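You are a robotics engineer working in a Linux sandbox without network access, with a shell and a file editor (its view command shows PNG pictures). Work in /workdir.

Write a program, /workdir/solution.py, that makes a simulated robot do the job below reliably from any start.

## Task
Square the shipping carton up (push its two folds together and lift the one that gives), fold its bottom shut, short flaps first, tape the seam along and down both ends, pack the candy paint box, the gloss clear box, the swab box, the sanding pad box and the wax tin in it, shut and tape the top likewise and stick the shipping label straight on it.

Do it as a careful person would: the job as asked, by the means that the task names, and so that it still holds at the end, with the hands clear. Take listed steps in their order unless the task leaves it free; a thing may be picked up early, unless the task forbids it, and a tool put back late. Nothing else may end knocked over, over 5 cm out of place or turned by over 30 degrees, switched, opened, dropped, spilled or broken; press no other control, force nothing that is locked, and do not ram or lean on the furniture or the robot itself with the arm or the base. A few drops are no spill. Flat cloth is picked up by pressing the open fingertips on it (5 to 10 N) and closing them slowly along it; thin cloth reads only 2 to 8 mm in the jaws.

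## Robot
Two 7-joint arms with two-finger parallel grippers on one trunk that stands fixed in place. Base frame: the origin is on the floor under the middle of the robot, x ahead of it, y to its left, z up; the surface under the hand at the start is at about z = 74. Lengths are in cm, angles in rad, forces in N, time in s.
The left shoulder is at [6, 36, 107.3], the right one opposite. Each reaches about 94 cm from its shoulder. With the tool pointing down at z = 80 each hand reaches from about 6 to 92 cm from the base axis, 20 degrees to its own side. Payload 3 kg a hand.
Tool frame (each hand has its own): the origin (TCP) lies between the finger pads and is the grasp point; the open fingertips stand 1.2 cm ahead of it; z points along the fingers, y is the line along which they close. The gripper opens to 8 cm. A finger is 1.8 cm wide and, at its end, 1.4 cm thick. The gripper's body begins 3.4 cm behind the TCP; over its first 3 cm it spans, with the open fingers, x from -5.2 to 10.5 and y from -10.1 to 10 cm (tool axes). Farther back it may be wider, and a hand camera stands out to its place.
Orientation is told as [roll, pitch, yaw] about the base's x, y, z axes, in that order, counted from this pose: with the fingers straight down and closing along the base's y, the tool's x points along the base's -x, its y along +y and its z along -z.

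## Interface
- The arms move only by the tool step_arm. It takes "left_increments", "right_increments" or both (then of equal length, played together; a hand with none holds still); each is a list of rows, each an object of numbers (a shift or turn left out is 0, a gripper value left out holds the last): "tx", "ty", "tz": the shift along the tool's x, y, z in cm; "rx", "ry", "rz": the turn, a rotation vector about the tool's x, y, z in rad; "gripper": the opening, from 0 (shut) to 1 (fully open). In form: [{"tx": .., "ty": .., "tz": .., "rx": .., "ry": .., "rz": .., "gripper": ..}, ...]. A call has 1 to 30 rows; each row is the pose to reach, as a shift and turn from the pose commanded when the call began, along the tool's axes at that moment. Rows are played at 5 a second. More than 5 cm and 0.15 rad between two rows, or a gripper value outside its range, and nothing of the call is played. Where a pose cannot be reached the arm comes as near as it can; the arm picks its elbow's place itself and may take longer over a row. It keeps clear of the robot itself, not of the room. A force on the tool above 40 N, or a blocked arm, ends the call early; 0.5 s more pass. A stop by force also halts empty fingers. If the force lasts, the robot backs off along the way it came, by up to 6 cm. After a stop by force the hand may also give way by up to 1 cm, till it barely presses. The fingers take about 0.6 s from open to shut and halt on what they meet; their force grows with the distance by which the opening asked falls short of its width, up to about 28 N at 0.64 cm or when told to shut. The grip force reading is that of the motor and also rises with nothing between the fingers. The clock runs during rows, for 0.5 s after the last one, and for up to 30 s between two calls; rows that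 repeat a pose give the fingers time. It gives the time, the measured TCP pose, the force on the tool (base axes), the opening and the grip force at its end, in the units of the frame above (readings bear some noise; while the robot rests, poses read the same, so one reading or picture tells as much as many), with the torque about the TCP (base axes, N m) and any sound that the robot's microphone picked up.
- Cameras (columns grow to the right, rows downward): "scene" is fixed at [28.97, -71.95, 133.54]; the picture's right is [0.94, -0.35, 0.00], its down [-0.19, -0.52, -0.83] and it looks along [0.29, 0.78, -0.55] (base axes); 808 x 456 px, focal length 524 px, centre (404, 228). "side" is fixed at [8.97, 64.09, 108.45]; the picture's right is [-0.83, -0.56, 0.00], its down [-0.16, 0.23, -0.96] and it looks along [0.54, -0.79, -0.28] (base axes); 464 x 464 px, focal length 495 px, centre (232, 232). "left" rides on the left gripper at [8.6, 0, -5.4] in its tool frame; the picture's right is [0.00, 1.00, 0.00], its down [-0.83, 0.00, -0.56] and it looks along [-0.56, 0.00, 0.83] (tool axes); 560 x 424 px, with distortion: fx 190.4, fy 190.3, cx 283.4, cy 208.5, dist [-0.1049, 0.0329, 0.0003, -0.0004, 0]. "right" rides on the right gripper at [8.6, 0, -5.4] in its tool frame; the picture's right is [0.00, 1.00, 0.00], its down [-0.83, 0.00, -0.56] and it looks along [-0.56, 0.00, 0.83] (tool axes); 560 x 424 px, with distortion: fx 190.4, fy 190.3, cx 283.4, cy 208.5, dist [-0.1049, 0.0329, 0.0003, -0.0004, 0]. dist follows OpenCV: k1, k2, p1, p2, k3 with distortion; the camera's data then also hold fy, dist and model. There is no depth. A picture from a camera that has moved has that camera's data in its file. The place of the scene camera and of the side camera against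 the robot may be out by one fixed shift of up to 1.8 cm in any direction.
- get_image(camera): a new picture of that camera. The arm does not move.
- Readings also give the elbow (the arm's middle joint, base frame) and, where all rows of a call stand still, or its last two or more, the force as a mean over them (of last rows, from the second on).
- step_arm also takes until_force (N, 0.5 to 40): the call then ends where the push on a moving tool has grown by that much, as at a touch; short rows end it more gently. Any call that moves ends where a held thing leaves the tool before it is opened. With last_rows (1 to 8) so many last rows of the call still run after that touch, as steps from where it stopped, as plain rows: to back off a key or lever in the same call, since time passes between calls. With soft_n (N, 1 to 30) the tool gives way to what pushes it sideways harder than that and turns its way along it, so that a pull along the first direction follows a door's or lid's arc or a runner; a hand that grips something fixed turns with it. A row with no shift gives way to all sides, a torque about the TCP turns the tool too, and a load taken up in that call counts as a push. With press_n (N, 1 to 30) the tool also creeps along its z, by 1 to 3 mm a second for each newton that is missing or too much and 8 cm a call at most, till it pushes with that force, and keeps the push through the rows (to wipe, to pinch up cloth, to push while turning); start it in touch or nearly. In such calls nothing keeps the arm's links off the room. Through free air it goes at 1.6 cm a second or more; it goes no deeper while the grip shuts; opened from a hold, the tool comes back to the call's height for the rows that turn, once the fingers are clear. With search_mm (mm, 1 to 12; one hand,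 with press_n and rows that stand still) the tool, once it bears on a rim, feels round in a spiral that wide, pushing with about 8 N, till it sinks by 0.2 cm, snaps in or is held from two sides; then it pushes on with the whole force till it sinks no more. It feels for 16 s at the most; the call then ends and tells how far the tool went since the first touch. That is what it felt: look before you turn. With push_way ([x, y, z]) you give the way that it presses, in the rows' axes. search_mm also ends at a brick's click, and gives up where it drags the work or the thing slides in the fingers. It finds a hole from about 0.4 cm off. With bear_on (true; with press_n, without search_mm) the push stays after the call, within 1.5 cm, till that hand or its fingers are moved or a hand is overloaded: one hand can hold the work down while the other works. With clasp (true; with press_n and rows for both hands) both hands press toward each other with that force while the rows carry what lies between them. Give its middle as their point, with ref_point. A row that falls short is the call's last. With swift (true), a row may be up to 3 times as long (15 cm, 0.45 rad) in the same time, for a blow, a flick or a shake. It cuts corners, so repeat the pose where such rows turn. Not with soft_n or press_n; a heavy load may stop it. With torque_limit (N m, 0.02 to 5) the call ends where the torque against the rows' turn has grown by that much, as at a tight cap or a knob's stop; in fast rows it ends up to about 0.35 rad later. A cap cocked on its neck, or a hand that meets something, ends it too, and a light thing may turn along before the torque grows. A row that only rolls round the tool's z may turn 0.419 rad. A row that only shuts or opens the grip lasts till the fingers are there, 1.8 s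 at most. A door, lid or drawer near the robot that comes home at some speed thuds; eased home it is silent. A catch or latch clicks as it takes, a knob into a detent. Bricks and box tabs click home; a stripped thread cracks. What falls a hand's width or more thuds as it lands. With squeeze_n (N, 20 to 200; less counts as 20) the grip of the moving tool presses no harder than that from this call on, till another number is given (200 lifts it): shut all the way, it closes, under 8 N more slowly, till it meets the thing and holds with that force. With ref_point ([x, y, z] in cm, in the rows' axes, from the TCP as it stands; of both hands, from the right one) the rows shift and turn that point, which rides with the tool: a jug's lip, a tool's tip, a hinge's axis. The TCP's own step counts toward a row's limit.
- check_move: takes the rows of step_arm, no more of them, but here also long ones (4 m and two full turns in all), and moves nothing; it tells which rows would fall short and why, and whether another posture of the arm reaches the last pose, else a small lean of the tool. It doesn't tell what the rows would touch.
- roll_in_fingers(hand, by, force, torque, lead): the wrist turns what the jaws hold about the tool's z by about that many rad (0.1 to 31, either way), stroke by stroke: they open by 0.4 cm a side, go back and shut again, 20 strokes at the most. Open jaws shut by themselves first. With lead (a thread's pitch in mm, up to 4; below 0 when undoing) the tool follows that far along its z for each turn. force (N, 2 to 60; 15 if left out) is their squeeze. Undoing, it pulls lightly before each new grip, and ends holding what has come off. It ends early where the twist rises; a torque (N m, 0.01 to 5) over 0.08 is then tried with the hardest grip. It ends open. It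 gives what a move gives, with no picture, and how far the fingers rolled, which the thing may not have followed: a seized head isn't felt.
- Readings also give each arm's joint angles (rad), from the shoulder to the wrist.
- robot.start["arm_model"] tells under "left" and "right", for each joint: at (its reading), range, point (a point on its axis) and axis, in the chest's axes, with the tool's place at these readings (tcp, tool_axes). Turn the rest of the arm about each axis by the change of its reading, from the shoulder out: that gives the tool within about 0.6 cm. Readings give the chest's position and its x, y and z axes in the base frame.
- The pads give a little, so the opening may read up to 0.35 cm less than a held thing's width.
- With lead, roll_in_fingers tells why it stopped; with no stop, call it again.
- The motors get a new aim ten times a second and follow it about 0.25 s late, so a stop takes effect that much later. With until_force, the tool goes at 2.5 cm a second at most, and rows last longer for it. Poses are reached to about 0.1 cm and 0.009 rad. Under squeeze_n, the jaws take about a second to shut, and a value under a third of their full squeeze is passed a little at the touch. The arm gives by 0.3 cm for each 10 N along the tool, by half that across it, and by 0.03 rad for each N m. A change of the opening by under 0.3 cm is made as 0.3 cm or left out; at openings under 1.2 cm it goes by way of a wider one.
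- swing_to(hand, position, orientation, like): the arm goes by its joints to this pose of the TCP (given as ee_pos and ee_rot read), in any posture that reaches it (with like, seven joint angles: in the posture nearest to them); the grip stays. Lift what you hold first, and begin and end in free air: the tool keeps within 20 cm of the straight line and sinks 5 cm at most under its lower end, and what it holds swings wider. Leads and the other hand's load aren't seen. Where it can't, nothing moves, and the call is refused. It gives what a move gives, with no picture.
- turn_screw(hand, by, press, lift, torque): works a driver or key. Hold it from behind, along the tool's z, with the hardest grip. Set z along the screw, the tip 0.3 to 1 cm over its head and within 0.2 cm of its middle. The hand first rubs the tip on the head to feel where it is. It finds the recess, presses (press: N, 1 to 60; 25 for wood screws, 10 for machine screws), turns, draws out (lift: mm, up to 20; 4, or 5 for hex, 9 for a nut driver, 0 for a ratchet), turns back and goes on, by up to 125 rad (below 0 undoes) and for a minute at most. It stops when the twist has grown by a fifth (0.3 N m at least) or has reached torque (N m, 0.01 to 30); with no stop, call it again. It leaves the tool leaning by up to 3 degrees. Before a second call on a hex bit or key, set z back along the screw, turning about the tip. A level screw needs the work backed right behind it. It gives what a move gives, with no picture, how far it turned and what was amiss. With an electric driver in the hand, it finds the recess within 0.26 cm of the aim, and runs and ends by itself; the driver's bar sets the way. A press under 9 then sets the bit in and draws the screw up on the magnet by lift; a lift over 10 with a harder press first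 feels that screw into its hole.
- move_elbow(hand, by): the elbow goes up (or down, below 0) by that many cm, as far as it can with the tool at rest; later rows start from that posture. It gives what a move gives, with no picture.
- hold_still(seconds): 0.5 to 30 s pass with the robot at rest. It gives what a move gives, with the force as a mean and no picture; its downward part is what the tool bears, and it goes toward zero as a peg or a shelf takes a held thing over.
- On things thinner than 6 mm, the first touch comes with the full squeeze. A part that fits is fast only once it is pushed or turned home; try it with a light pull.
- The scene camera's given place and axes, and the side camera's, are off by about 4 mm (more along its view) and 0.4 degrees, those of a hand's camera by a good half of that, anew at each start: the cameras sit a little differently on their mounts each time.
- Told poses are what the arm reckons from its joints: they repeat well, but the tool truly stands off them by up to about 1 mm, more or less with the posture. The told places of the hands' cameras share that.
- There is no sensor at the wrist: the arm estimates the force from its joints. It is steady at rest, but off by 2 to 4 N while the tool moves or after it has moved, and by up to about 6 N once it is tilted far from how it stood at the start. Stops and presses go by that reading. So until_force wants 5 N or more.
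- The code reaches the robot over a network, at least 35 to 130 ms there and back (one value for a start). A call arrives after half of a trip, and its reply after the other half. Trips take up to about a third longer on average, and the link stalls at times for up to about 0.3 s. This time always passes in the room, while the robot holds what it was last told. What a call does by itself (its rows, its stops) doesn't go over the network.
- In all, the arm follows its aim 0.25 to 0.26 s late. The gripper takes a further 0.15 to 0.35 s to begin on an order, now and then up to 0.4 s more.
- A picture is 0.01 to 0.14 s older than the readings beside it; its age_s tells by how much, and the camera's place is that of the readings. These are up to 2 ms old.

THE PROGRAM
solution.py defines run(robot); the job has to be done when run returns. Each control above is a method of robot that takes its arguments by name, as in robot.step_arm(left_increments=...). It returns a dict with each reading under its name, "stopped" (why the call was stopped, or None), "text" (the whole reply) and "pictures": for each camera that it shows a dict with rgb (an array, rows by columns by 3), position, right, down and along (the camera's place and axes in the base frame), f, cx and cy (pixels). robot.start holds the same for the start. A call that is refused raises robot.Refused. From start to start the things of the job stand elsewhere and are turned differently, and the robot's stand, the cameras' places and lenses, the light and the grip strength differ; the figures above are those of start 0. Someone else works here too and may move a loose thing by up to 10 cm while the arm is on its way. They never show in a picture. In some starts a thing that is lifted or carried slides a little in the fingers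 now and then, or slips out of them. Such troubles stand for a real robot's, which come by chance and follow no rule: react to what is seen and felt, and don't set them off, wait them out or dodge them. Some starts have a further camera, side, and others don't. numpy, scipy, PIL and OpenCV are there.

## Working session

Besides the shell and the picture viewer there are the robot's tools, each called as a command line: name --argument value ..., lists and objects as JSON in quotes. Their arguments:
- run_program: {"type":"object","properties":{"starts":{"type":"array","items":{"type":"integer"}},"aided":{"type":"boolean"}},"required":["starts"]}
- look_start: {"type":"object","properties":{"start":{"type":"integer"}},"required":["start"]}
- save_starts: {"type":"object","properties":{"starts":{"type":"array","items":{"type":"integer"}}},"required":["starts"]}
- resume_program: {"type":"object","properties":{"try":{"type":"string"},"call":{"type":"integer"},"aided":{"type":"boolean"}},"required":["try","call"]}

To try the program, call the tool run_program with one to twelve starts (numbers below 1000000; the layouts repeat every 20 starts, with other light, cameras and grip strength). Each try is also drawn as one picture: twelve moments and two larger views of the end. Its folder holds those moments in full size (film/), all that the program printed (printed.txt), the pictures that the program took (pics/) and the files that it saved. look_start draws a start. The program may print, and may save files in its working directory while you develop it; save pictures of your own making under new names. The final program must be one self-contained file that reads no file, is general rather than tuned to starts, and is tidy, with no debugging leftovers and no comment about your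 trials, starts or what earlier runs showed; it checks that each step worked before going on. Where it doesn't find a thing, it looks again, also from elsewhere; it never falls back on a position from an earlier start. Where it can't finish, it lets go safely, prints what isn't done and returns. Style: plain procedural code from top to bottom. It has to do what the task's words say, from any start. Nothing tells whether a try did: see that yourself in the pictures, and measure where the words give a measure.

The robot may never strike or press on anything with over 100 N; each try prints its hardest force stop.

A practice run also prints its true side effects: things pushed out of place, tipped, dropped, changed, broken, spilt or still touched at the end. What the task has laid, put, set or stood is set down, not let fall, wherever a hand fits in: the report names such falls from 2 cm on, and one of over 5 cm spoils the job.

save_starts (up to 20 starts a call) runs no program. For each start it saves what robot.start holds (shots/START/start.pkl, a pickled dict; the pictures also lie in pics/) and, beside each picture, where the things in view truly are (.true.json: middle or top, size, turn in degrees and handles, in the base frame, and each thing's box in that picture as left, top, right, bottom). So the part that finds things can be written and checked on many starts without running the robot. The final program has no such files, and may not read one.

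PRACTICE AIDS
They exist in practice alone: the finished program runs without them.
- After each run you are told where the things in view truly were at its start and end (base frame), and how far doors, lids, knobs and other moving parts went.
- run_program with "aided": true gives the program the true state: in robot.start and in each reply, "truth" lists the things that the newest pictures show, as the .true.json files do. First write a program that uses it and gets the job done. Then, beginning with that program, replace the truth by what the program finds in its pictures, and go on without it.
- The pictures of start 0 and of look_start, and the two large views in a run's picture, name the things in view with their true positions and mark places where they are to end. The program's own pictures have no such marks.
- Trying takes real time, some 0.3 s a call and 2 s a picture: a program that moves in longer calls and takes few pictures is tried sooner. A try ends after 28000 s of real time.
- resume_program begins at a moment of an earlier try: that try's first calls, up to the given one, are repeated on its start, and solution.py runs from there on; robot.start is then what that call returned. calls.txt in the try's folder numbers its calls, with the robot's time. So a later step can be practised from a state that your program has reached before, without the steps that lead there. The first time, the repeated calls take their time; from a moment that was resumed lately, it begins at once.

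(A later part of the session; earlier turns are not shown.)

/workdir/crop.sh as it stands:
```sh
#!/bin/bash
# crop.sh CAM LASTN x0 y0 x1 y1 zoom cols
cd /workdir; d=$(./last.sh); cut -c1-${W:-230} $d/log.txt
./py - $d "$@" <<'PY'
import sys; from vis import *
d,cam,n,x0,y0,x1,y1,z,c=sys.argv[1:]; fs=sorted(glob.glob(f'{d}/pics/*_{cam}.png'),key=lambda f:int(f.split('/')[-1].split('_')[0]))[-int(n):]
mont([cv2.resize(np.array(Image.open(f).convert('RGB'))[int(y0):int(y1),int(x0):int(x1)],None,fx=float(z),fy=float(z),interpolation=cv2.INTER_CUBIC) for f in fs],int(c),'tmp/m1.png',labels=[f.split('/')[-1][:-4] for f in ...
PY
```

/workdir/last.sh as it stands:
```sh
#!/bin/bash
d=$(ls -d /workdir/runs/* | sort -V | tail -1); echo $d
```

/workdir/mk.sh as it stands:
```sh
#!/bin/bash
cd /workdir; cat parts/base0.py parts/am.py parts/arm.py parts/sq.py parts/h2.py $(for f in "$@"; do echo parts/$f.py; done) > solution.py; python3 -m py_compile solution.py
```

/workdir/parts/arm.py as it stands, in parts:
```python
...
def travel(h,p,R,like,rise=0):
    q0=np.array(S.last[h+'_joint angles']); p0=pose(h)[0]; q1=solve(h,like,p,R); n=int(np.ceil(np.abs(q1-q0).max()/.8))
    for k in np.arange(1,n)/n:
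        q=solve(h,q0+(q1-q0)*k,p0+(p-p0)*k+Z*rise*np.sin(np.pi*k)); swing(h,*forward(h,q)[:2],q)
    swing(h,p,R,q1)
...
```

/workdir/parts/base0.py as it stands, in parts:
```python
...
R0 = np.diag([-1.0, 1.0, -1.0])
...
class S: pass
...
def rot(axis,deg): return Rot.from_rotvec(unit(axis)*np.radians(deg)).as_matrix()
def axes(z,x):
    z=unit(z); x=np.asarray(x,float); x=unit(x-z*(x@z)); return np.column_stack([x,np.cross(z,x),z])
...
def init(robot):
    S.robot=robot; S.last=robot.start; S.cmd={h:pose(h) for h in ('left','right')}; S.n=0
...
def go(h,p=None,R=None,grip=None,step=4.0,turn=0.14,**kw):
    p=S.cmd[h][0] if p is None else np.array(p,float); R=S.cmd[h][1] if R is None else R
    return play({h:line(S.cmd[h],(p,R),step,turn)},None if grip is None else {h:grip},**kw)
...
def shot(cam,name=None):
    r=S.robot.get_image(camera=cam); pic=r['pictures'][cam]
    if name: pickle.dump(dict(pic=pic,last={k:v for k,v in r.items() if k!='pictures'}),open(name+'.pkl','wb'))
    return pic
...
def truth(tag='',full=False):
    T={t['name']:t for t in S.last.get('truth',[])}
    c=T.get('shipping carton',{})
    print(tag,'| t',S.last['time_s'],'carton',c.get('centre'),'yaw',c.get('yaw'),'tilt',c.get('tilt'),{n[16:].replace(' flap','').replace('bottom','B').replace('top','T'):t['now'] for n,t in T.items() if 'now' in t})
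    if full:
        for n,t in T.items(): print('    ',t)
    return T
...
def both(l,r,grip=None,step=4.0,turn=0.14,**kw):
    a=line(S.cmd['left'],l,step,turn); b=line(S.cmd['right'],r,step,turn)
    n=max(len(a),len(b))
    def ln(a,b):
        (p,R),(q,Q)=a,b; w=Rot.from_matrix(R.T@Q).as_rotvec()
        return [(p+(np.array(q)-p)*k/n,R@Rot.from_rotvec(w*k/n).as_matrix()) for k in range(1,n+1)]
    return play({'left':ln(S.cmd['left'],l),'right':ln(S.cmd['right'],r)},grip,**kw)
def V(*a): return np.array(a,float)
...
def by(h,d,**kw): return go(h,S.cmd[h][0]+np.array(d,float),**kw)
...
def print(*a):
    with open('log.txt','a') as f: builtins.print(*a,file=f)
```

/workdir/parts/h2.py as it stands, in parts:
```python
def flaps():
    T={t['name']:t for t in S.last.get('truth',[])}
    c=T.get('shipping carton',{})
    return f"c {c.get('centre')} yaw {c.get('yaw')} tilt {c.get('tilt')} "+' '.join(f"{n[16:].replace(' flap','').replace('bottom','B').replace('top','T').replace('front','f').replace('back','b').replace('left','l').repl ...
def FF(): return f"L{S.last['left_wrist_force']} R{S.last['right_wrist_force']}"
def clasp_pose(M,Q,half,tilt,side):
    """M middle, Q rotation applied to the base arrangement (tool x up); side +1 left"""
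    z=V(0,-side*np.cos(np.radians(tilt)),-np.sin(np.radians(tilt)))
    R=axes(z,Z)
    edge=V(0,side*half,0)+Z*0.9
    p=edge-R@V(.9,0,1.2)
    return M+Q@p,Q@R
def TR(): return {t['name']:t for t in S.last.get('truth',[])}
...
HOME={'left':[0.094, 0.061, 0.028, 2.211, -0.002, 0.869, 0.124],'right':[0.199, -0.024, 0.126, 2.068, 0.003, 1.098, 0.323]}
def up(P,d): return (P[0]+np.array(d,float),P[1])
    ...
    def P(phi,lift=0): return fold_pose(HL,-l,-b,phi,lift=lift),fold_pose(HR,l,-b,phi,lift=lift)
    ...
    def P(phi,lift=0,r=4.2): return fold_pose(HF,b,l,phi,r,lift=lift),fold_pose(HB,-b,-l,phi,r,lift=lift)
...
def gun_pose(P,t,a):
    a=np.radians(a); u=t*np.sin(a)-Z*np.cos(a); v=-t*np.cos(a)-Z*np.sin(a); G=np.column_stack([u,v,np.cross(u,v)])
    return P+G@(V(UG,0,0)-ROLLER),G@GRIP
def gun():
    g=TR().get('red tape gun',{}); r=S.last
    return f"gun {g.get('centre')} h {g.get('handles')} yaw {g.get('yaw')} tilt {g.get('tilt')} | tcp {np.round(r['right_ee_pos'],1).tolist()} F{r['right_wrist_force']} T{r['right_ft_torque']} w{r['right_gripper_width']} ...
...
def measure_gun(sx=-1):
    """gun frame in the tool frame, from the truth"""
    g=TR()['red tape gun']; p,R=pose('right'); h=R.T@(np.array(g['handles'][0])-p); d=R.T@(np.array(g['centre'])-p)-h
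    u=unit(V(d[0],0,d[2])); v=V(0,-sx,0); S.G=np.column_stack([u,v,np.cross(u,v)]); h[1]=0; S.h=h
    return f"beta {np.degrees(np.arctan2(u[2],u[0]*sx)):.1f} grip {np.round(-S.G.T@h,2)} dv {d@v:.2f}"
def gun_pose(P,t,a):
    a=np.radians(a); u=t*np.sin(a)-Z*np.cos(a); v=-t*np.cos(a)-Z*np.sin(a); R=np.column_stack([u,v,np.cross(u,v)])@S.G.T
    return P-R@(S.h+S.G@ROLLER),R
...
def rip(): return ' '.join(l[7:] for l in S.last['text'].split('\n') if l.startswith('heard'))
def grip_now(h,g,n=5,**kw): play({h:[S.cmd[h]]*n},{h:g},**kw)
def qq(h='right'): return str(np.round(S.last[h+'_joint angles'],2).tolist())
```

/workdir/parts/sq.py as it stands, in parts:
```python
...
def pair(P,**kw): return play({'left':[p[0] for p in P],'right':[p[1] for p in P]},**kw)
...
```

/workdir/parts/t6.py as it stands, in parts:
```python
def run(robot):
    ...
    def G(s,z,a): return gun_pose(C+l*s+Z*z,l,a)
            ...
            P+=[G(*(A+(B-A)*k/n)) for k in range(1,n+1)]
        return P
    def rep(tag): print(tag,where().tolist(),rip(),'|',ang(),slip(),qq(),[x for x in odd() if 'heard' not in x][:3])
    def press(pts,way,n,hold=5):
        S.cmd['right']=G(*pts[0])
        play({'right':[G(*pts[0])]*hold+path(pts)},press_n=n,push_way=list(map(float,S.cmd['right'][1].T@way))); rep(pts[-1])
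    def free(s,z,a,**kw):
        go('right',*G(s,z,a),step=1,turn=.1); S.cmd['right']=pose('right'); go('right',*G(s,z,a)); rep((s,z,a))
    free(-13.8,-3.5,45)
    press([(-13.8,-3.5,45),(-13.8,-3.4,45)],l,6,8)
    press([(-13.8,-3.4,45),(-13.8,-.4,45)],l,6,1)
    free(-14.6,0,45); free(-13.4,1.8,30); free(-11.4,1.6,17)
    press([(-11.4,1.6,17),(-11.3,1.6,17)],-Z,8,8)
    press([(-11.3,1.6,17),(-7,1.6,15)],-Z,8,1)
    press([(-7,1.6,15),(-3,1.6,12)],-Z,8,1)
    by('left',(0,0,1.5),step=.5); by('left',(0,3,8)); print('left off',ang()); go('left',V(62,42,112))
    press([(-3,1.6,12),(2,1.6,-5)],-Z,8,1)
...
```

View /workdir/tmp/m1.png

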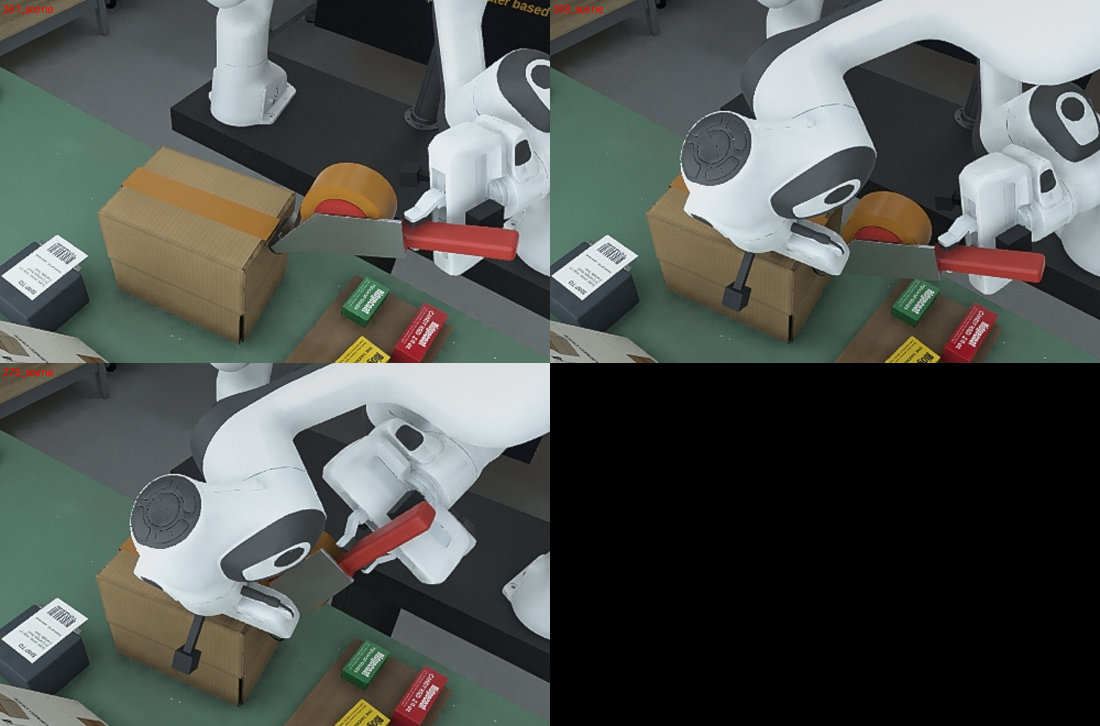

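```bash
cd /workdir; tail -3 runs/035*/calls.txt; python3 - <<'EOF'
s=open('/workdir/parts/t6.py').read()
i=s.index("    free(-13.8,-3.5,45)")
open('/workdir/parts/t6head.txt','w').write(s[:i])
open('/workdir/parts/t6.py','w').write(s[:i]+'''    for s in (14.1,13.9,13.7,13.5,13.3,13.1):
        go('right',*G(s,-5.5,-36),step=.3); rep(s)
        if rip(): break
    if not rip():
        for z in (-5.8,-6.3,-7):
            go('right',*G(s,z,-36),step=.3); rep(z)
            if rip(): break
    free(15,-5.5,-40)
    by('left',(0,0,3)); go('left',S.cmd['left'][0]+b*12+l*8+Z*3)
    travel('left',V(62,45,110),R0,HOME['left'])
    shot('scene')
    for s,z in ((17,-5),(19,-4),(21,-2),(23,2),(23,8)): free(s,z,-45)
    shot('scene'); shot('side')
''')
EOF
./mk.sh t6
```

```text
230 394.3 s step_arm
231 395.1 s step_arm
232 395.1 s get_image
```

resume_program --try "035_start15" --call 231 --aided true

```text
start 15: the program ran to its end; ended at 421 s after 26 calls; force stops 0; side effects: pk gun is still touched; picture: runs/036_start15/film.png
truly, at the start (base frame, cm): shipping carton middle [48.1, -6.5, 74.2], turned -90.0 degrees; candy paint box middle [40.6, 25.0, 76.7], turned 0.0 degrees; shipping carton inside top [43.6, -6.5, 82.8], turned -90.0 degrees; gloss clear box middle [56.6, 25.0, 76.7], turned 0.0 degrees; swab box middle [39.1, 15.0, 75.9], turned 0.0 degrees; sanding pad box middle [50.4, 15.0, 76.3], turned 0.0 degrees; wax tin middle [60.8, 15.0, 76.1], turned -90.0 degrees; shipping label middle [69.0, -28.0, 81.5], turned -90.0 degrees; shipping carton back top flap middle [57.5, -23.5, 75.2], turned to 0.0 degrees (shut 90.0, open 0.0); shipping carton right top flap middle [57.1, -27.0, 74.5], turned to -0.0 degrees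 (shut 90.0, open 0.0); shipping carton back wall middle [48.1, -23.5, 75.2], turned to 178.0 degrees (shut 90.0, open 0.0); shipping carton right wall middle [48.1, -27.0, 74.5], turned to 2.0 degrees (shut 90.0, open 0.0); label feeder middle [71.6, -28.0, 77.7], turned -90.0 degrees; shipping carton back bottom flap middle [38.7, -23.5, 75.2], turned to 0.0 degrees (shut 90.0, open 0.0); red tape gun middle [50.6, -46.0, 76.9], turned 5.0 degrees; shipping carton right bottom flap middle [39.1, -27.0, 74.5], turned to -0.0 degrees (shut 90.0, open 0.0)
truly, at the end (base frame, cm): shipping carton middle [42.7, -11.9, 87.6], turned -79.0 degrees; candy paint box middle [40.6, 25.0, 76.7], turned 0.0 degrees; shipping carton inside top [51.2, -10.3, 92.1], turned -79.0 degrees; gloss clear box middle [56.6, 25.0, 76.7], turned 0.0 degrees; swab box middle [39.1, 15.0, 75.9], turned 0.0 degrees; sanding pad box middle [50.6, 20.2, 76.3], turned -8.0 degrees; wax tin middle [60.8, 15.0, 76.1], turned -90.0 degrees; shipping label middle [69.0, -28.0, 81.5], turned -90.0 degrees; red tape gun middle [46.0, 18.8, 114.4], turned -80.0 degrees; shipping carton left bottom flap middle [49.8, -2.6, 92.3], turned to 90.0 degrees (shut 90.0, open 0.0); shipping carton left wall middle [49.0, 1.7, 87.6], turned to 89.8 degrees (shut 90.0, open 0.0); shipping carton front bottom flap middle [47.0, -11.1, 92.7], turned to 90.2 degrees (shut 90.0, open 0.0); shipping carton back bottom flap middle [55.5, -9.5, 92.7], turned to 90.3 degrees (shut 90.0, open 0.0); goods board middle [49.6, 19.5, 74.4], turned -90.0 degrees; shipping carton left top flap middle [49.0, 1.7, 78.7], turned to -0.0 degrees (shut 90.0, open 0.0)
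truly, parts that move: shipping carton back top flap turns from 90 (shut) to 0 (open) degrees: 0 at the start, 0 to 0.8 on the way, 0.8 at the end; shipping carton right top flap turns from 90 (shut) to 0 (open) degrees: -0 at the start, -0 to -0 on the way, -0 at the end; shipping carton back wall turns from 90 (shut) to 0 (open) degrees: 178 at the start, 90.1 to 178 on the way, 90.2 at the end; shipping carton right wall turns from 90 (shut) to 0 (open) degrees: 2 at the start, 2 to 89.8 on the way, 89.8 at the end; shipping carton back bottom flap turns from 90 (shut) to 0 (open) degrees: 0 at the start, 0 to 90.3 on the way, 90.3 at the end; shipping carton right bottom flap turns from 90 (shut) to 0 (open) degrees: -0 at the start, -0 to 90 on the way, 90 at the end; shipping carton left bottom flap turns from 90 (shut) to 0 (open) degrees: 89.8 at the start, 89.8 to 90 on the way, 90 at the end; shipping carton left wall turns from 90 (shut) to 0 (open) degrees: 89.9 at the start, 89.8 to 89.9 on the way, 89.8 at the end
```

```bash
cd /workdir; W=190 ./crop.sh scene 2 260 100 560 330 2.2 2
```

```text
beta 35.8 grip [5.03 0.   1.14] dv 1.67
14.1 [14.16, 0.09, -5.51]  | [42.8, -11.9, 87.6] -79.0 90.2 90.3 L[-1.2, -0.8, 13.1] R[2.2, 2.0, -2.6] [0.1, 0.0, 0.1] [-1.23, -0.32, 2.24, 2.07, -1.12, 0.88, 1.34] []
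13.9 [13.94, 0.1, -5.49]  | [42.8, -11.9, 87.6] -79.0 90.2 90.3 L[-1.3, -1.0, 13.0] R[1.3, 1.2, -4.6] [0.0, 0.0, 0.1] [-1.22, -0.31, 2.23, 2.08, -1.13, 0.88, 1.34] []
13.7 [13.65, 0.07, -5.55]  | [42.8, -11.9, 87.7] -79.0 90.2 90.3 L[-1.2, -1.6, 12.9] R[1.5, 1.2, -3.0] [-0.0, -0.0, 0.1] [-1.22, -0.31, 2.23, 2.08, -1.14, 0.88, 1.34] []
13.5 [13.59, 0.07, -5.55]  | [42.7, -11.9, 87.6] -79.0 90.2 90.3 L[-1.1, -0.7, 13.0] R[1.5, 1.7, -3.6] [-0.0, -0.1, 0.1] [-1.22, -0.3, 2.22, 2.09, -1.14, 0.88, 1.35] []
13.3 [13.59, 0.05, -5.54] snap | [42.7, -12.0, 87.6] -79.0 90.2 90.3 L[-1.2, -1.0, 12.7] R[1.5, 4.0, -1.9] [0.0, -0.1, -0.0] [-1.22, -0.3, 2.22, 2.09, -1.15, 0.87, 1.36] []
(15, -5.5, -40) [14.94, 0.03, -5.48]  | [42.8, -11.9, 87.6] -79.0 90.2 90.3 L[-1.3, -1.0, 12.9] R[0.8, -1.1, -2.3] [-0.1, -0.0, 0.1] [-1.23, -0.42, 2.26, 2.0, -1.04, 0.92, 1.26] []
(17, -5, -45) [16.89, -0.0, -4.83]  | [42.7, -11.9, 87.6] -79.0 90.2 90.3 L[-0.1, -0.6, -0.5] R[1.7, -0.9, -3.9] [0.1, 0.0, 0.0] [-1.27, -0.53, 2.32, 1.86, -0.96, 1.0, 1.15] []
(19, -4, -45) [18.93, -0.02, -4.0]  | [42.7, -11.9, 87.6] -79.0 90.2 90.3 L[0.0, -0.4, -0.5] R[1.3, -0.3, -2.0] [-0.0, -0.0, 0.0] [-1.27, -0.56, 2.33, 1.8, -0.92, 1.01, 1.12] []
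(21, -2, -45) [20.99, 0.14, -1.97]  | [42.7, -11.9, 87.6] -79.0 90.2 90.3 L[-1.1, -0.7, -1.0] R[0.0, -0.7, -2.0] [-0.0, 0.0, 0.1] [-1.3, -0.57, 2.37, 1.71, -0.9, 1.07, 1.07] []
(23, 2, -45) [22.93, -0.15, 2.02]  | [42.7, -11.9, 87.6] -79.0 90.2 90.3 L[-1.2, -0.7, -1.1] R[1.9, 1.0, -2.7] [-0.1, -0.0, 0.0] [-1.3, -0.58, 2.36, 1.6, -0.83, 1.13, 0.97] []
(23, 8, -45) [22.99, 0.08, 8.04]  | [42.7, -11.9, 87.6] -79.0 90.2 90.3 L[-1.9, 0.2, -0.8] R[1.9, -0.2, -3.7] [0.0, 0.0, 0.0] [-1.29, -0.52, 2.35, 1.54, -0.84, 1.19, 0.88] []
```

View /workdir/tmp/m1.png

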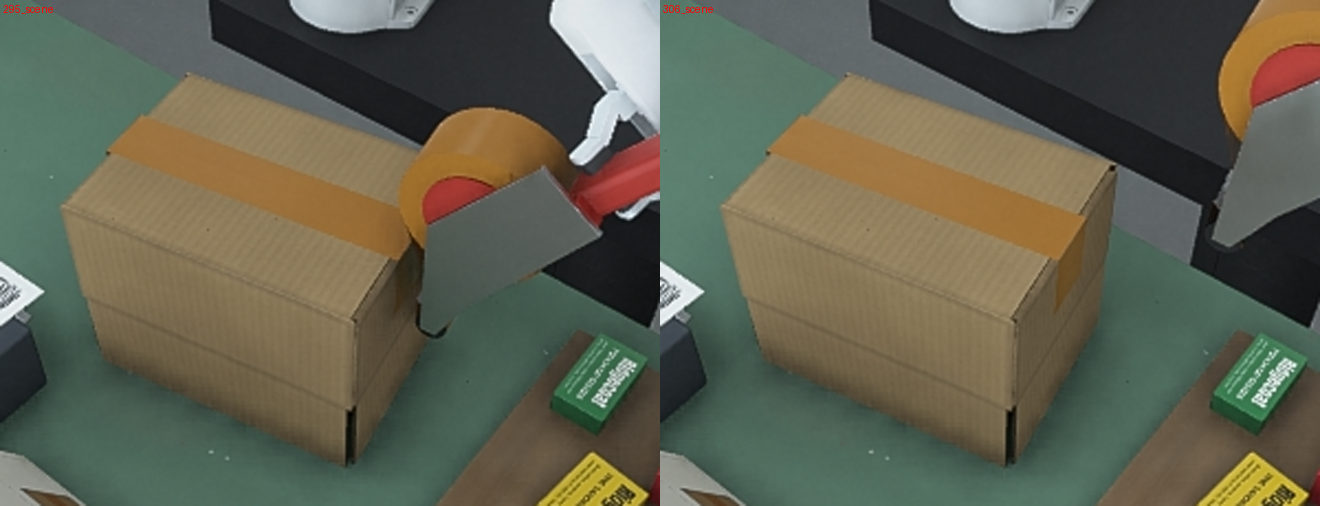

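```bash
cd /workdir; grep -n "gun" runs/030*/log.txt | head -4 | cut -c1-250; tail -1 runs/036*/calls.txt; cat > parts/t7.py <<'EOF'
def run(robot):
    init(robot); shot('right'); C=V(51.2,-10.3,92.9); l=rot(Z,11)@Y; b=np.cross(l,Z)
    print(measure_gun(1))
    def G(s,z,a): return gun_pose(C+l*s+Z*z,l,a)
    for k in ((12,8,-40),(-3,8,10),(-19,8,40)): go('right',*G(*k)); print(qq())
    H=V(41.4,-48.5,76.9); R=rot(Z,5)@S.G.T; p=H-R@S.h
    travel('right',p+Z*14,R,[-2.08,0.62,1.4,2.68,-2.1,0.15,-1.92],rise=8); print(qq())
    go('right',p+Z*1.5,R,step=2); shot('right'); print(gun())
    for h in (.8,.4,.2,0,-.2):
        go('right',p+Z*h,step=.5); print(h,gun())
        if S.last['right_wrist_force'][2]>2: break
    grip_now('right',.55); print(gun()); by('right',(0,0,12),step=2); shot('right'); print(gun())
    def K(M,Q,h=12): return clasp_pose(M,Q,h,15,1),clasp_pose(M,Q,h,15,-1)
    F=np.column_stack([b,l,Z]); M=V(C[0],C[1],88.5); Q=F@rot(Y,90)
    L,R=K(M+Z*14,F,20)
    travel('right',*R,[0.03,0.06,-0.39,2.44,1.05,1.45,0.59],rise=6); travel('left',*L,[0.49,0.2,0.08,2.32,1.76,0.88,0.68])
    both(*K(M+Z*8,Q,16),{'left':.45,'right':.45}); print(qq('left'),qq())
    both(*K(M,Q,14.5)); both(*K(M,Q),step=.7); shot('scene'); print(flaps(),FF())
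    def roll(M0,F0,M1,F1,top):
        n=16; P=[]
        w=Rot.from_matrix(F0.T@F1).as_rotvec()
        for k in np.linspace(0,1,n+1):
            M=M0+(M1-M0)*k; M[2]=top; P.append(K(M,F0@Rot.from_rotvec(w*k).as_matrix()@rot(Y,90-90*k)))
        both(*P[0],step=2); pair(P); print(qq('left'),qq(),FF()); shot('scene'); print(flaps())
        both(*K(M1+Z,F1),step=2); both(*K(M1,F1),step=.4); print(flaps(),FF()); both(*K(M1,F1,14),step=1); shot('scene'); print(flaps())
    M1=V(44,-11,82.85); roll(M,F,M1,np.eye(3),95)
    M2=V(44-4.4+8.3,-11,87.9); Q=rot(Y,90)
    both(*K(M2+Z*3,np.eye(3),14.5)); both(*K(M2+Z*3,Q,14.5)); both(*K(M2,Q,14),step=2); both(*K(M2,Q),step=.7); print(flaps(),FF())
    F=rot(Z,10); roll(M2,np.eye(3),V(51,-10,82.3)-F@X*5.05,F,96)
    both(*[up(p,Z*18) for p in (S.cmd['left'],S.cmd['right'])]); shot('scene'); shot('side'); print(flaps()); truth(full=True)
EOF
./mk.sh t7
```

```text
7:gun [51.2, -46.5, 76.9] h [[41.9, -48.8, 76.9]] yaw 3.0 tilt 0 | tcp [46.9, -48.6, 78.0] F[1.2, 0.5, 1.6] T[0.11, 0.25, 0.22] w4.4 g0.1 [-1.82, 1.02, 1.02, 2.52, -2.51, 0.4, -1.88]
8:gun [51.2, -46.6, 76.9] h [[41.9, -48.8, 76.9]] yaw 3.0 tilt 0 | tcp [46.9, -48.6, 78.0] F[1.1, 1.2, 1.2] T[0.05, 0.03, 0.25] w2.19 g26.9
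9:gun [51.1, -46.6, 88.8] h [[41.9, -48.8, 88.9]] yaw 3.0 tilt 1 | tcp [46.8, -48.6, 89.9] F[0.5, -0.3, -4.4] T[-0.09, 0.31, 0.4] w2.19 g26.8 beta 35.4 grip [4.93 0.   1.09] dv 1.69 [-2.01, 0.55, 1.34, 2.62, -2.11, 0.09, -1.93]
257 420.8 s get_image
```

resume_program --try "036_start15" --call 255 --aided true

```text
start 15: the program ran to its end; ended at 494 s after 51 calls; force stops 0; side effects: none; picture: runs/037_start15/film.png
truly, at the start (base frame, cm): shipping carton middle [48.1, -6.5, 74.2], turned -90.0 degrees; candy paint box middle [40.6, 25.0, 76.7], turned 0.0 degrees; shipping carton inside top [43.6, -6.5, 82.8], turned -90.0 degrees; gloss clear box middle [56.6, 25.0, 76.7], turned 0.0 degrees; swab box middle [39.1, 15.0, 75.9], turned 0.0 degrees; sanding pad box middle [50.4, 15.0, 76.3], turned 0.0 degrees; wax tin middle [60.8, 15.0, 76.1], turned -90.0 degrees; shipping label middle [69.0, -28.0, 81.5], turned -90.0 degrees; shipping carton back top flap middle [57.5, -23.5, 75.2], turned to 0.0 degrees (shut 90.0, open 0.0); shipping carton right top flap middle [57.1, -27.0, 74.5], turned to -0.0 degrees (shut 90.0, open 0.0); shipping carton back wall middle [48.1, -23.5, 75.2], turned to 178.0 degrees (shut 90.0, open 0.0); shipping carton right wall middle [48.1, -27.0, 74.5], turned to 2.0 degrees (shut 90.0, open 0.0); label feeder middle [71.6, -28.0, 77.7], turned -90.0 degrees; shipping carton back bottom flap middle [38.7, -23.5, 75.2], turned to 0.0 degrees (shut 90.0, open 0.0); red tape gun middle [50.6, -46.0, 76.9], turned 5.0 degrees; shipping carton right bottom flap middle [39.1, -27.0, 74.5], turned to -0.0 degrees (shut 90.0, open 0.0)
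truly, at the end (base frame, cm): shipping carton middle [59.6, -8.4, 79.2], turned -80.0 degrees; candy paint box middle [40.6, 25.0, 76.7], turned 0.0 degrees; shipping carton inside top [51.1, -10.0, 74.8], turned -80.0 degrees; gloss clear box middle [56.6, 25.0, 76.7], turned 0.0 degrees; swab box middle [39.1, 15.0, 75.9], turned 0.0 degrees; sanding pad box middle [50.6, 20.2, 76.3], turned -8.0 degrees; wax tin middle [60.8, 15.0, 76.1], turned -90.0 degrees; shipping label middle [69.0, -28.0, 81.5], turned -90.0 degrees; shipping carton left top flap middle [48.9, 2.0, 88.2], turned to -0.0 degrees (shut 90.0, open 0.0); shipping carton right top flap middle [53.2, -22.0, 88.2], turned to -0.0 degrees (shut 90.0, open 0.0); shipping carton back top flap middle [42.6, -11.5, 88.6], turned to 1.4 degrees (shut 90.0, open 0.0); shipping carton left wall middle [48.9, 2.0, 79.2], turned to 89.8 degrees (shut 90.0, open 0.0); shipping carton right wall middle [53.2, -22.0, 79.2], turned to 89.8 degrees (shut 90.0, open 0.0); shipping carton front top flap middle [59.6, -8.4, 88.6], turned to 0.4 degrees (shut 90.0, open 0.0); shipping carton back wall middle [42.5, -11.5, 79.2], turned to 90.2 degrees (shut 90.0, open 0.0); shipping carton left bottom flap middle [49.7, -2.2, 74.6], turned to 89.9 degrees (shut 90.0, open 0.0)
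truly, parts that move: shipping carton back top flap turns from 90 (shut) to 0 (open) degrees: 0 at the start, 0 to 1.5 on the way, 1.4 at the end; shipping carton right top flap turns from 90 (shut) to 0 (open) degrees: -0 at the start, -0 to -0 on the way, -0 at the end; shipping carton back wall turns from 90 (shut) to 0 (open) degrees: 178 at the start, 90.2 to 178 on the way, 90.2 at the end; shipping carton right wall turns from 90 (shut) to 0 (open) degrees: 2 at the start, 2 to 89.8 on the way, 89.8 at the end; shipping carton back bottom flap turns from 90 (shut) to 0 (open) degrees: 0 at the start, 0 to 90.3 on the way, 90.1 at the end; shipping carton right bottom flap turns from 90 (shut) to 0 (open) degrees: -0 at the start, -0 to 90 on the way, 89.9 at the end; shipping carton left bottom flap turns from 90 (shut) to 0 (open) degrees: 90 at the start, 89.9 to 90 on the way, 89.9 at the end; shipping carton left wall turns from 90 (shut) to 0 (open) degrees: 89.8 at the start, 89.8 to 89.8 on the way, 89.8 at the end
```

```bash
cd /workdir; W=200 ./crop.sh scene 6 100 30 700 400 .75 3
```

```text
beta 36.0 grip [5.   0.   1.11] dv 1.73
[-1.12, -0.06, 2.21, 1.99, -1.18, 1.15, 1.09]
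[-1.67, 1.12, 2.17, 2.58, -1.65, 0.83, 1.27]
[-2.01, 1.47, 1.75, 2.53, -1.2, 0.5, 0.61]
[-2.13, 0.51, 1.45, 2.66, -2.03, 0.04, -2.02]
gun [50.6, -45.9, 78.4] h [[41.4, -48.4, 78.4]] yaw 5.0 tilt 0 | tcp [46.4, -48.0, 79.5] F[0.9, -1.3, -2.6] T[0.18, 0.27, 0.21] w2.19 g27.5
0.8 gun [50.7, -45.9, 77.7] h [[41.5, -48.5, 77.7]] yaw 5.0 tilt 0 | tcp [46.4, -48.0, 78.8] F[1.6, -1.2, -2.2] T[0.16, 0.27, 0.36] w2.19 g26.9
0.4 gun [50.7, -45.9, 77.4] h [[41.5, -48.4, 77.4]] yaw 5.0 tilt 0 | tcp [46.5, -48.0, 78.4] F[0.0, -1.7, -2.3] T[0.24, 0.01, 0.29] w2.19 g26.9
0.2 gun [50.7, -45.9, 77.1] h [[41.5, -48.4, 77.1]] yaw 5.0 tilt 0 | tcp [46.5, -48.0, 78.2] F[0.2, -1.7, -2.2] T[0.25, 0.07, 0.28] w2.19 g26.7
0 gun [50.6, -45.9, 76.9] h [[41.5, -48.5, 76.9]] yaw 5.0 tilt 0 | tcp [46.4, -48.0, 78.0] F[-0.9, -1.9, -3.2] T[0.3, 0.03, 0.28] w2.19 g27.1
-0.2 gun [50.6, -45.9, 76.9] h [[41.4, -48.4, 76.9]] yaw 5.0 tilt 0 | tcp [46.4, -48.0, 78.0] F[1.3, -2.2, 3.9] T[0.17, 0.11, 0.23] w2.19 g26.8
gun [50.6, -45.9, 76.9] h [[41.4, -48.4, 76.9]] yaw 5.0 tilt 0 | tcp [46.4, -48.0, 78.0] F[2.4, -1.5, 5.0] T[0.28, 0.25, 0.23] w4.4 g0.0
gun [50.6, -45.9, 76.9] h [[41.4, -48.4, 76.9]] yaw 5.0 tilt 0 | tcp [46.4, -48.1, 89.7] F[1.5, -1.0, 0.6] T[0.14, 0.21, 0.23] w4.4 g0.1
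[0.25, 0.28, -0.04, 2.41, 1.7, 1.53, 2.02] [0.09, 0.63, -0.35, 1.85, 1.13, 2.11, 2.06]
c [42.8, -11.8, 87.6] yaw -80.0 tilt 90 lwall=89.8 rwall=89.8 rB=90.0 lB=90.0 lT=-0.0 rT=-0.0 bB=90.3 fB=90.2 L[-7.1, 9.1, 3.5] R[1.6, -9.5, 1.6]
[0.4, 0.1, 0.02, 2.54, 1.82, 1.14, 0.5] [0.15, 0.04, -0.35, 2.62, 1.29, 1.44, 0.47] L[-0.9, 8.5, -0.7] R[0.9, -8.8, -1.1]
c [44.9, -11.0, 86.3] yaw -90.0 tilt 0 lwall=89.8 rwall=89.8 rB=89.9 lB=89.9 lT=-0.0 rT=-0.0 bB=90.2 fB=90.2
c [45.0, -11.0, 74.2] yaw -90.0 tilt 0 lwall=89.8 rwall=89.8 rB=89.9 lB=89.9 lT=-0.0 rT=-0.0 bB=90.2 fB=90.2 L[-2.3, 8.9, 0.6] R[-0.2, -8.7, 3.3]
c [44.9, -11.0, 74.2] yaw -90.0 tilt 0 lwall=89.8 rwall=89.8 rB=89.9 lB=89.9 lT=-0.0 rT=-0.0 bB=90.2 fB=90.2
c [44.9, -11.0, 74.2] yaw -90.0 tilt 0 lwall=89.8 rwall=89.8 lT=-0.0 rT=-0.0 rB=89.9 lB=89.9 bwall=90.2 bT=1.5 L[-2.9, 9.8, 2.4] R[0.9, -9.9, 1.1]
[0.41, 0.02, 0.08, 2.62, 2.05, 1.02, 0.46] [0.13, 0.2, -0.31, 2.38, 1.18, 1.58, 0.52] L[-2.2, 8.4, -0.1] R[2.9, -8.2, -0.4]
c [59.5, -8.5, 92.6] yaw -80.0 tilt 89 rwall=89.8 lwall=89.8 lT=-0.0 rT=-0.0 rB=89.9 lB=89.9 bwall=90.2 bT=1.5
c [59.7, -8.4, 79.3] yaw -80.0 tilt 90 rwall=89.8 lwall=89.8 lT=-0.0 rT=-0.0 rB=89.9 lB=89.9 bwall=90.2 bT=1.4 bB=90.1 L[-3.4, 9.1, 5.0] R[2.3, -8.1, 0.8]
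c [59.6, -8.4, 79.2] yaw -80.0 tilt 90 lwall=89.8 rwall=89.8 lT=-0.0 rT=-0.0 lB=89.9 rB=89.9 bwall=90.2 bT=1.4
c [59.6, -8.4, 79.2] yaw -80.0 tilt 90 lT=-0.0 rT=-0.0 bT=1.4 lwall=89.8 rwall=89.8 fT=0.4 bwall=90.2 lB=89.9 rB=89.9
 | t 494.1 carton [59.6, -8.4, 79.2] yaw -80.0 tilt 90 {'left T': -0.0, 'right T': -0.0, 'back T': 1.4, 'left wall': 89.8, 'right wall': 89.8, 'front T': 0.4, 'back wall': 90.2, 'left B': 89.9, 'right
     {'name': 'shipping carton', 'centre': [59.6, -8.4, 79.2], 'size': [24.0, 10.1, 0.4], 'yaw': -80.0, 'tilt': 90, 'foot_top_z': [74.2, 84.3]}
     {'name': 'candy paint box', 'centre': [40.6, 25.0, 76.7], 'size': [10.4, 4.0, 3.8], 'yaw': 0.0, 'tilt': 0, 'foot_top_z': [74.8, 78.6]}
     {'name': 'gloss clear box', 'centre': [56.6, 25.0, 76.7], 'size': [10.4, 4.0, 3.8], 'yaw': 0.0, 'tilt': 0, 'foot_top_z': [74.8, 78.6]}
     {'name': 'swab box', 'centre': [39.1, 15.0, 75.9], 'size': [8.0, 4.5, 2.2], 'yaw': 0.0, 'tilt': 0, 'foot_top_z': [74.8, 77.0]}
     {'name': 'sanding pad box', 'centre': [50.6, 20.2, 76.3], 'size': [7.4, 5.2, 3.0], 'yaw': -8.0, 'tilt': 0, 'foot_top_z': [74.8, 77.8]}
     {'name': 'wax tin', 'centre': [60.8, 15.0, 76.1], 'size': [5.2, 5.2, 2.6], 'yaw': -90.0, 'tilt': 0, 'foot_top_z': [74.8, 77.4]}
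     {'name': 'shipping label', 'centre': [69.0, -28.0, 81.5], 'size': [7.6, 11.4, 0.0], 'yaw': -90.0, 'tilt': 0, 'foot_top_z': [81.4, 81.6]}
     {'name': 'shipping carton left top flap', 'centre': [48.9, 2.0, 88.2], 'handles': [[48.9, 2.0, 91.7]], 'moves': 'turns', 'axis': [0.98, 0.18, 0.0], 'pivot': [48.9, 2.0, 83.9], 'now': -0.0, 'shut_
     {'name': 'shipping carton right top flap', 'centre': [53.2, -22.0, 88.2], 'handles': [[53.2, -22.0, 91.7]], 'moves': 'turns', 'axis': [-0.98, -0.18, 0.0], 'pivot': [53.2, -22.0, 83.9], 'now': -0.
     {'name': 'shipping carton back top flap', 'centre': [42.6, -11.5, 88.6], 'handles': [[42.7, -11.5, 92.1]], 'moves': 'turns', 'axis': [-0.17, 0.98, 0.0], 'pivot': [42.5, -11.5, 84.3], 'now': 1.4, 
     {'name': 'shipping carton left wall', 'centre': [48.9, 2.0, 79.2], 'moves': 'turns', 'axis': [0.0, 0.0, -1.0], 'pivot': [40.6, 0.3, 79.2], 'now': 89.8, 'shut_open': [90.0, 0.0]}
     {'name': 'shipping carton right wall', 'centre': [53.2, -22.0, 79.2], 'moves': 'turns', 'axis': [0.0, 0.0, -1.0], 'pivot': [61.5, -20.3, 79.2], 'now': 89.8, 'shut_open': [90.0, 0.0]}
     {'name': 'shipping carton front top flap', 'centre': [59.6, -8.4, 88.6], 'handles': [[59.6, -8.4, 92.1]], 'moves': 'turns', 'axis': [0.17, -0.98, 0.0], 'pivot': [59.6, -8.4, 84.3], 'now': 0.4, 's
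     {'name': 'shipping carton back wall', 'centre': [42.5, -11.5, 79.2], 'moves': 'turns', 'axis': [0.0, 0.0, -1.0], 'pivot': [44.8, -23.3, 79.2], 'now': 90.2, 'shut_open': [90.0, 0.0]}
     {'name': 'shipping carton left bottom flap', 'centre': [49.7, -2.2, 74.6], 'handles': [[47.6, -6.1, 74.5]], 'moves': 'turns', 'axis': [-0.98, -0.18, 0.0], 'pivot': [48.9, 2.0, 74.6], 'now': 89.9,
     {'name': 'shipping carton right bottom flap', 'centre': [52.4, -17.7, 74.6], 'handles': [[54.5, -13.8, 74.5]], 'moves': 'turns', 'axis': [0.98, 0.18, 0.0], 'pivot': [53.2, -22.0, 74.6], 'now': 89
```

View /workdir/tmp/m1.png

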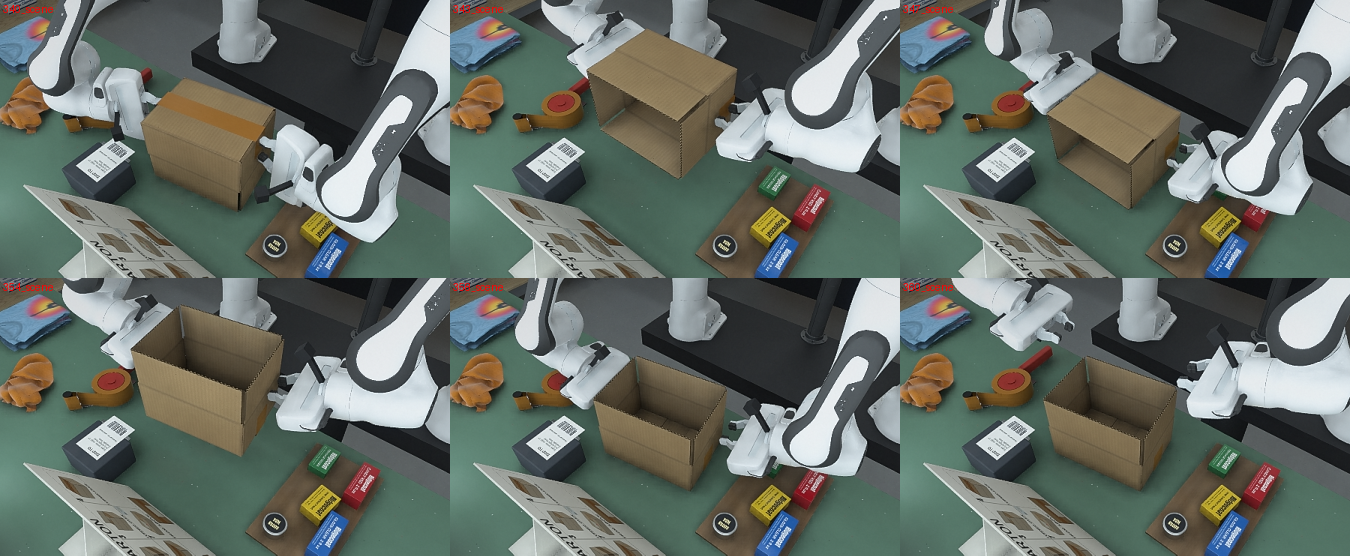

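```bash
cd /workdir; tail -1 runs/037*/calls.txt; cat > parts/t8.py <<'EOF'
def run(robot):
    init(robot); shot('scene'); C=V(51.05,-10,74.7); l=rot(Z,10)@Y; b=np.cross(l,Z)
    travel('right',V(50,-45,105),R0,HOME['right'],rise=4); travel('left',V(50,22,100),R0,HOME['left'],rise=4); shot('scene'); T=TR()
    plan=[('candy paint box',1,3.4,0,0,16,16),('gloss clear box',1,-2.4,0,0,-16,-8),('swab box',1,.4,4.1,3.8,0,0),('sanding pad box',-1,.4,-4.0,3.8,0,0),('wax tin',1,.4,2.9,6.0,0,0)]
    for name,side,s,c,base,tin,tout in plan:
        t=T[name]; L,W,H=t['size']; e=rot(Z,t['yaw'] if 'tin' not in name else 0)@X; P=np.array(t['centre']); P[2]=74.8+H
        off=side*2.65-c if 'tin' not in name else 0; deep=min(.9,H-1.5)
        R=axes(-Z,-side*e); p=P+e*off-Z*deep
        like=np.array(HOME['left']); like[6]-=np.pi*(side<0)
        travel('left',V(p[0],p[1],99),R,like); go('left',p+Z*4,R,grip=min(1,(W+2)/8)); go('left',p,step=1.5); grip_now('left',0,6); w=S.last['left_gripper_width']
        by('left',(0,0,3),step=1.5); go('left',V(p[0],p[1],99))
        def at(s,tilt,up):
            Rk=rot(b,tilt)@axes(-Z,-side*b); B=C+l*s+b*c+Z*(base+up+W/2*abs(np.sin(np.radians(tilt))))
            return B+rot(b,tilt)@(b*off+Z*(H-deep)),Rk
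        p1,R1=at(0,0,0); go('left',V(p1[0],p1[1],99),R1); q=qq('left'); shot('left')
        go('left',*at(0,0,7.5),step=2); f1=FF()
        s0=s if tin==tout else -3.4
        ok=go('left',*at(s0,tin,4.2),step=1,until_force=8); ok&=go('left',*at(s0,tin,.5),step=1,until_force=8); f2=FF(); ok&=go('left',*at(s,tout,.05),step=.5,until_force=8); f3=FF()
        shot('scene'); grip_now('left',(W+.5)/8,6); f4=FF()
        go('left',S.cmd['left'][0]-S.cmd['left'][1][:,2]*3,step=1); go('left',*at(0,0,7.5),step=2); go('left',V(p1[0],p1[1],99)); shot('left'); g=TR().get(name,{})
        d=np.array(g.get('centre',C))-C
        print(name,w,ok,q,f1[:20],f2[:20],f3[:20],f4[:20],'->',np.round([d@l,d@b,d[2]],2),g.get('yaw'),g.get('tilt'),flaps()[:30])
EOF
./mk.sh t8
```

```text
306 494.2 s get_image
```

resume_program --try "037_start15" --call 304 --aided true

```text
start 15: the program ran to its end; ended at 642 s after 107 calls; force stops 0; side effects: none; picture: runs/038_start15/film.png
truly, at the start (base frame, cm): shipping carton middle [48.1, -6.5, 74.2], turned -90.0 degrees; candy paint box middle [40.6, 25.0, 76.7], turned 0.0 degrees; shipping carton inside top [43.6, -6.5, 82.8], turned -90.0 degrees; gloss clear box middle [56.6, 25.0, 76.7], turned 0.0 degrees; swab box middle [39.1, 15.0, 75.9], turned 0.0 degrees; sanding pad box middle [50.4, 15.0, 76.3], turned 0.0 degrees; wax tin middle [60.8, 15.0, 76.1], turned -90.0 degrees; shipping label middle [69.0, -28.0, 81.5], turned -90.0 degrees; shipping carton back top flap middle [57.5, -23.5, 75.2], turned to 0.0 degrees (shut 90.0, open 0.0); shipping carton right top flap middle [57.1, -27.0, 74.5], turned to -0.0 degrees (shut 90.0, open 0.0); shipping carton back wall middle [48.1, -23.5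, 75.2], turned to 178.0 degrees (shut 90.0, open 0.0); shipping carton right wall middle [48.1, -27.0, 74.5], turned to 2.0 degrees (shut 90.0, open 0.0); label feeder middle [71.6, -28.0, 77.7], turned -90.0 degrees; shipping carton back bottom flap middle [38.7, -23.5, 75.2], turned to 0.0 degrees (shut 90.0, open 0.0); red tape gun middle [50.6, -46.0, 76.9], turned 5.0 degrees; shipping carton right bottom flap middle [39.1, -27.0, 74.5], turned to -0.0 degrees (shut 90.0, open 0.0)
truly, at the end (base frame, cm): shipping carton middle [59.5, -7.9, 79.2], turned -80.0 degrees; candy paint box middle [50.3, -6.2, 76.6], turned 10.0 degrees; gloss clear box middle [51.4, -12.4, 76.5], turned 10.0 degrees; swab box middle [54.9, -9.0, 79.4], turned 10.0 degrees; sanding pad box middle [46.9, -10.3, 79.9], turned 10.0 degrees; wax tin middle [53.7, -9.0, 81.8], turned -81.0 degrees; shipping label middle [69.0, -28.0, 81.5], turned -90.0 degrees; shipping carton front top flap middle [59.5, -7.9, 88.6], turned to 0.6 degrees (shut 90.0, open 0.0); shipping carton back top flap middle [42.4, -11.0, 88.6], turned to -0.1 degrees (shut 90.0, open 0.0); shipping carton right top flap middle [53.2, -21.5, 88.2], turned to -1.3 degrees (shut 90.0, open 0.0); shipping carton left top flap middle [48.8, 2.5, 88.2], turned to 1.4 degrees (shut 90.0, open 0.0); shipping carton back wall middle [42.4, -11.0, 79.2], turned to 90.2 degrees (shut 90.0, open 0.0); shipping carton right wall middle [53.1, -21.4, 79.2], turned to 89.8 degrees (shut 90.0, open 0.0); shipping carton left wall middle [48.8, 2.6, 79.2], turned to 89.8 degrees (shut 90.0, open 0.0); shipping carton front bottom flap middle [55.3, -8.6, 74.2], turned to 90.1 degrees (shut 90.0, open 0.0); shipping carton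 right bottom flap middle [52.4, -17.2, 74.6], turned to 89.8 degrees (shut 90.0, open 0.0)
truly, parts that move: shipping carton back top flap turns from 90 (shut) to 0 (open) degrees: 0 at the start, -0.1 to 1.1 on the way, -0.1 at the end; shipping carton right top flap turns from 90 (shut) to 0 (open) degrees: -0 at the start, -1.3 to -0 on the way, -1.3 at the end; shipping carton back wall turns from 90 (shut) to 0 (open) degrees: 178 at the start, 90.2 to 178 on the way, 90.2 at the end; shipping carton right wall turns from 90 (shut) to 0 (open) degrees: 2 at the start, 2 to 89.8 on the way, 89.8 at the end; shipping carton back bottom flap turns from 90 (shut) to 0 (open) degrees: 0 at the start, 0 to 90.3 on the way, 90.1 at the end; shipping carton right bottom flap turns from 90 (shut) to 0 (open) degrees: -0 at the start, -0 to 90 on the way, 89.8 at the end; shipping carton left bottom flap turns from 90 (shut) to 0 (open) degrees: 90 at the start, 89.8 to 90 on the way, 89.8 at the end; shipping carton left wall turns from 90 (shut) to 0 (open) degrees: 89.8 at the start, 89.8 to 89.8 on the way, 89.8 at the end
```

```bash
cd /workdir; W=260 ./crop.sh left 10 80 60 480 424 .65 5
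```

```text
candy paint box 3.92 True [0.45, 0.44, 0.36, 1.72, -0.18, 1.03, 1.04] L[-0.1, -0.6, 0.5] R L[-0.2, -0.7, 0.1] R L[-0.4, -0.8, -0.3]  L[-0.2, -0.3, 0.9] R -> [ 3.15 -0.    1.9 ] 9.0 9 c [59.6, -8.4, 79.2] yaw -80.0
STOP stopped in row 4 (left hand): the arm was blocked (hand on something outside); the commanded pose is now the measured one
STOP stopped in row 4 (left hand): the force on the tool changed by as much as was asked; the commanded pose now lies on the row's line, as far along as the tool got
gloss clear box 3.92 False [0.52, 0.42, 0.27, 1.72, -0.13, 1.02, 1.02] L[0.1, 0.2, -0.2] R[ L[-2.2, 0.0, -0.4] R L[-1.1, -0.8, 0.9] R L[-1.0, -2.5, 2.3] R -> [-2.42 -0.07  1.8 ] 10.0 9 c [59.5, -7.9, 79.2] yaw -80.0
swab box 4.37 True [0.39, 0.44, 0.43, 1.71, -0.21, 1.03, 1.06] L[-0.5, 0.2, 0.7] R[ L[-2.1, -0.2, 1.6] R L[-1.8, 0.2, 2.5] R[ L[-1.2, 0.4, 1.9] R[ -> [0.32 3.97 4.7 ] 10.0 2 c [59.5, -7.9, 79.2] yaw -80.0
sanding pad box 5.05 True [0.52, 0.34, 0.34, 1.85, -0.14, 0.98, -2.05] L[-1.1, -0.5, 0.1] R L[-1.6, -1.1, 0.8] R L[-0.9, -0.1, 2.1] R L[-1.0, -0.2, 2.5] R -> [ 0.43 -4.14  5.2 ] 10.0 1 c [59.5, -7.9, 79.2] yaw -80.0
wax tin 5.08 True [0.55, 0.42, 0.24, 1.72, -0.12, 1.01, 1.0] L[-0.9, -1.2, 0.7] R L[-1.0, -1.2, 1.6] R L[-0.2, -0.9, 0.5] R L[-0.2, -0.9, 0.8] R -> [0.52 2.78 7.1 ] -81.0 2 c [59.5, -7.9, 79.2] yaw -80.0
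```

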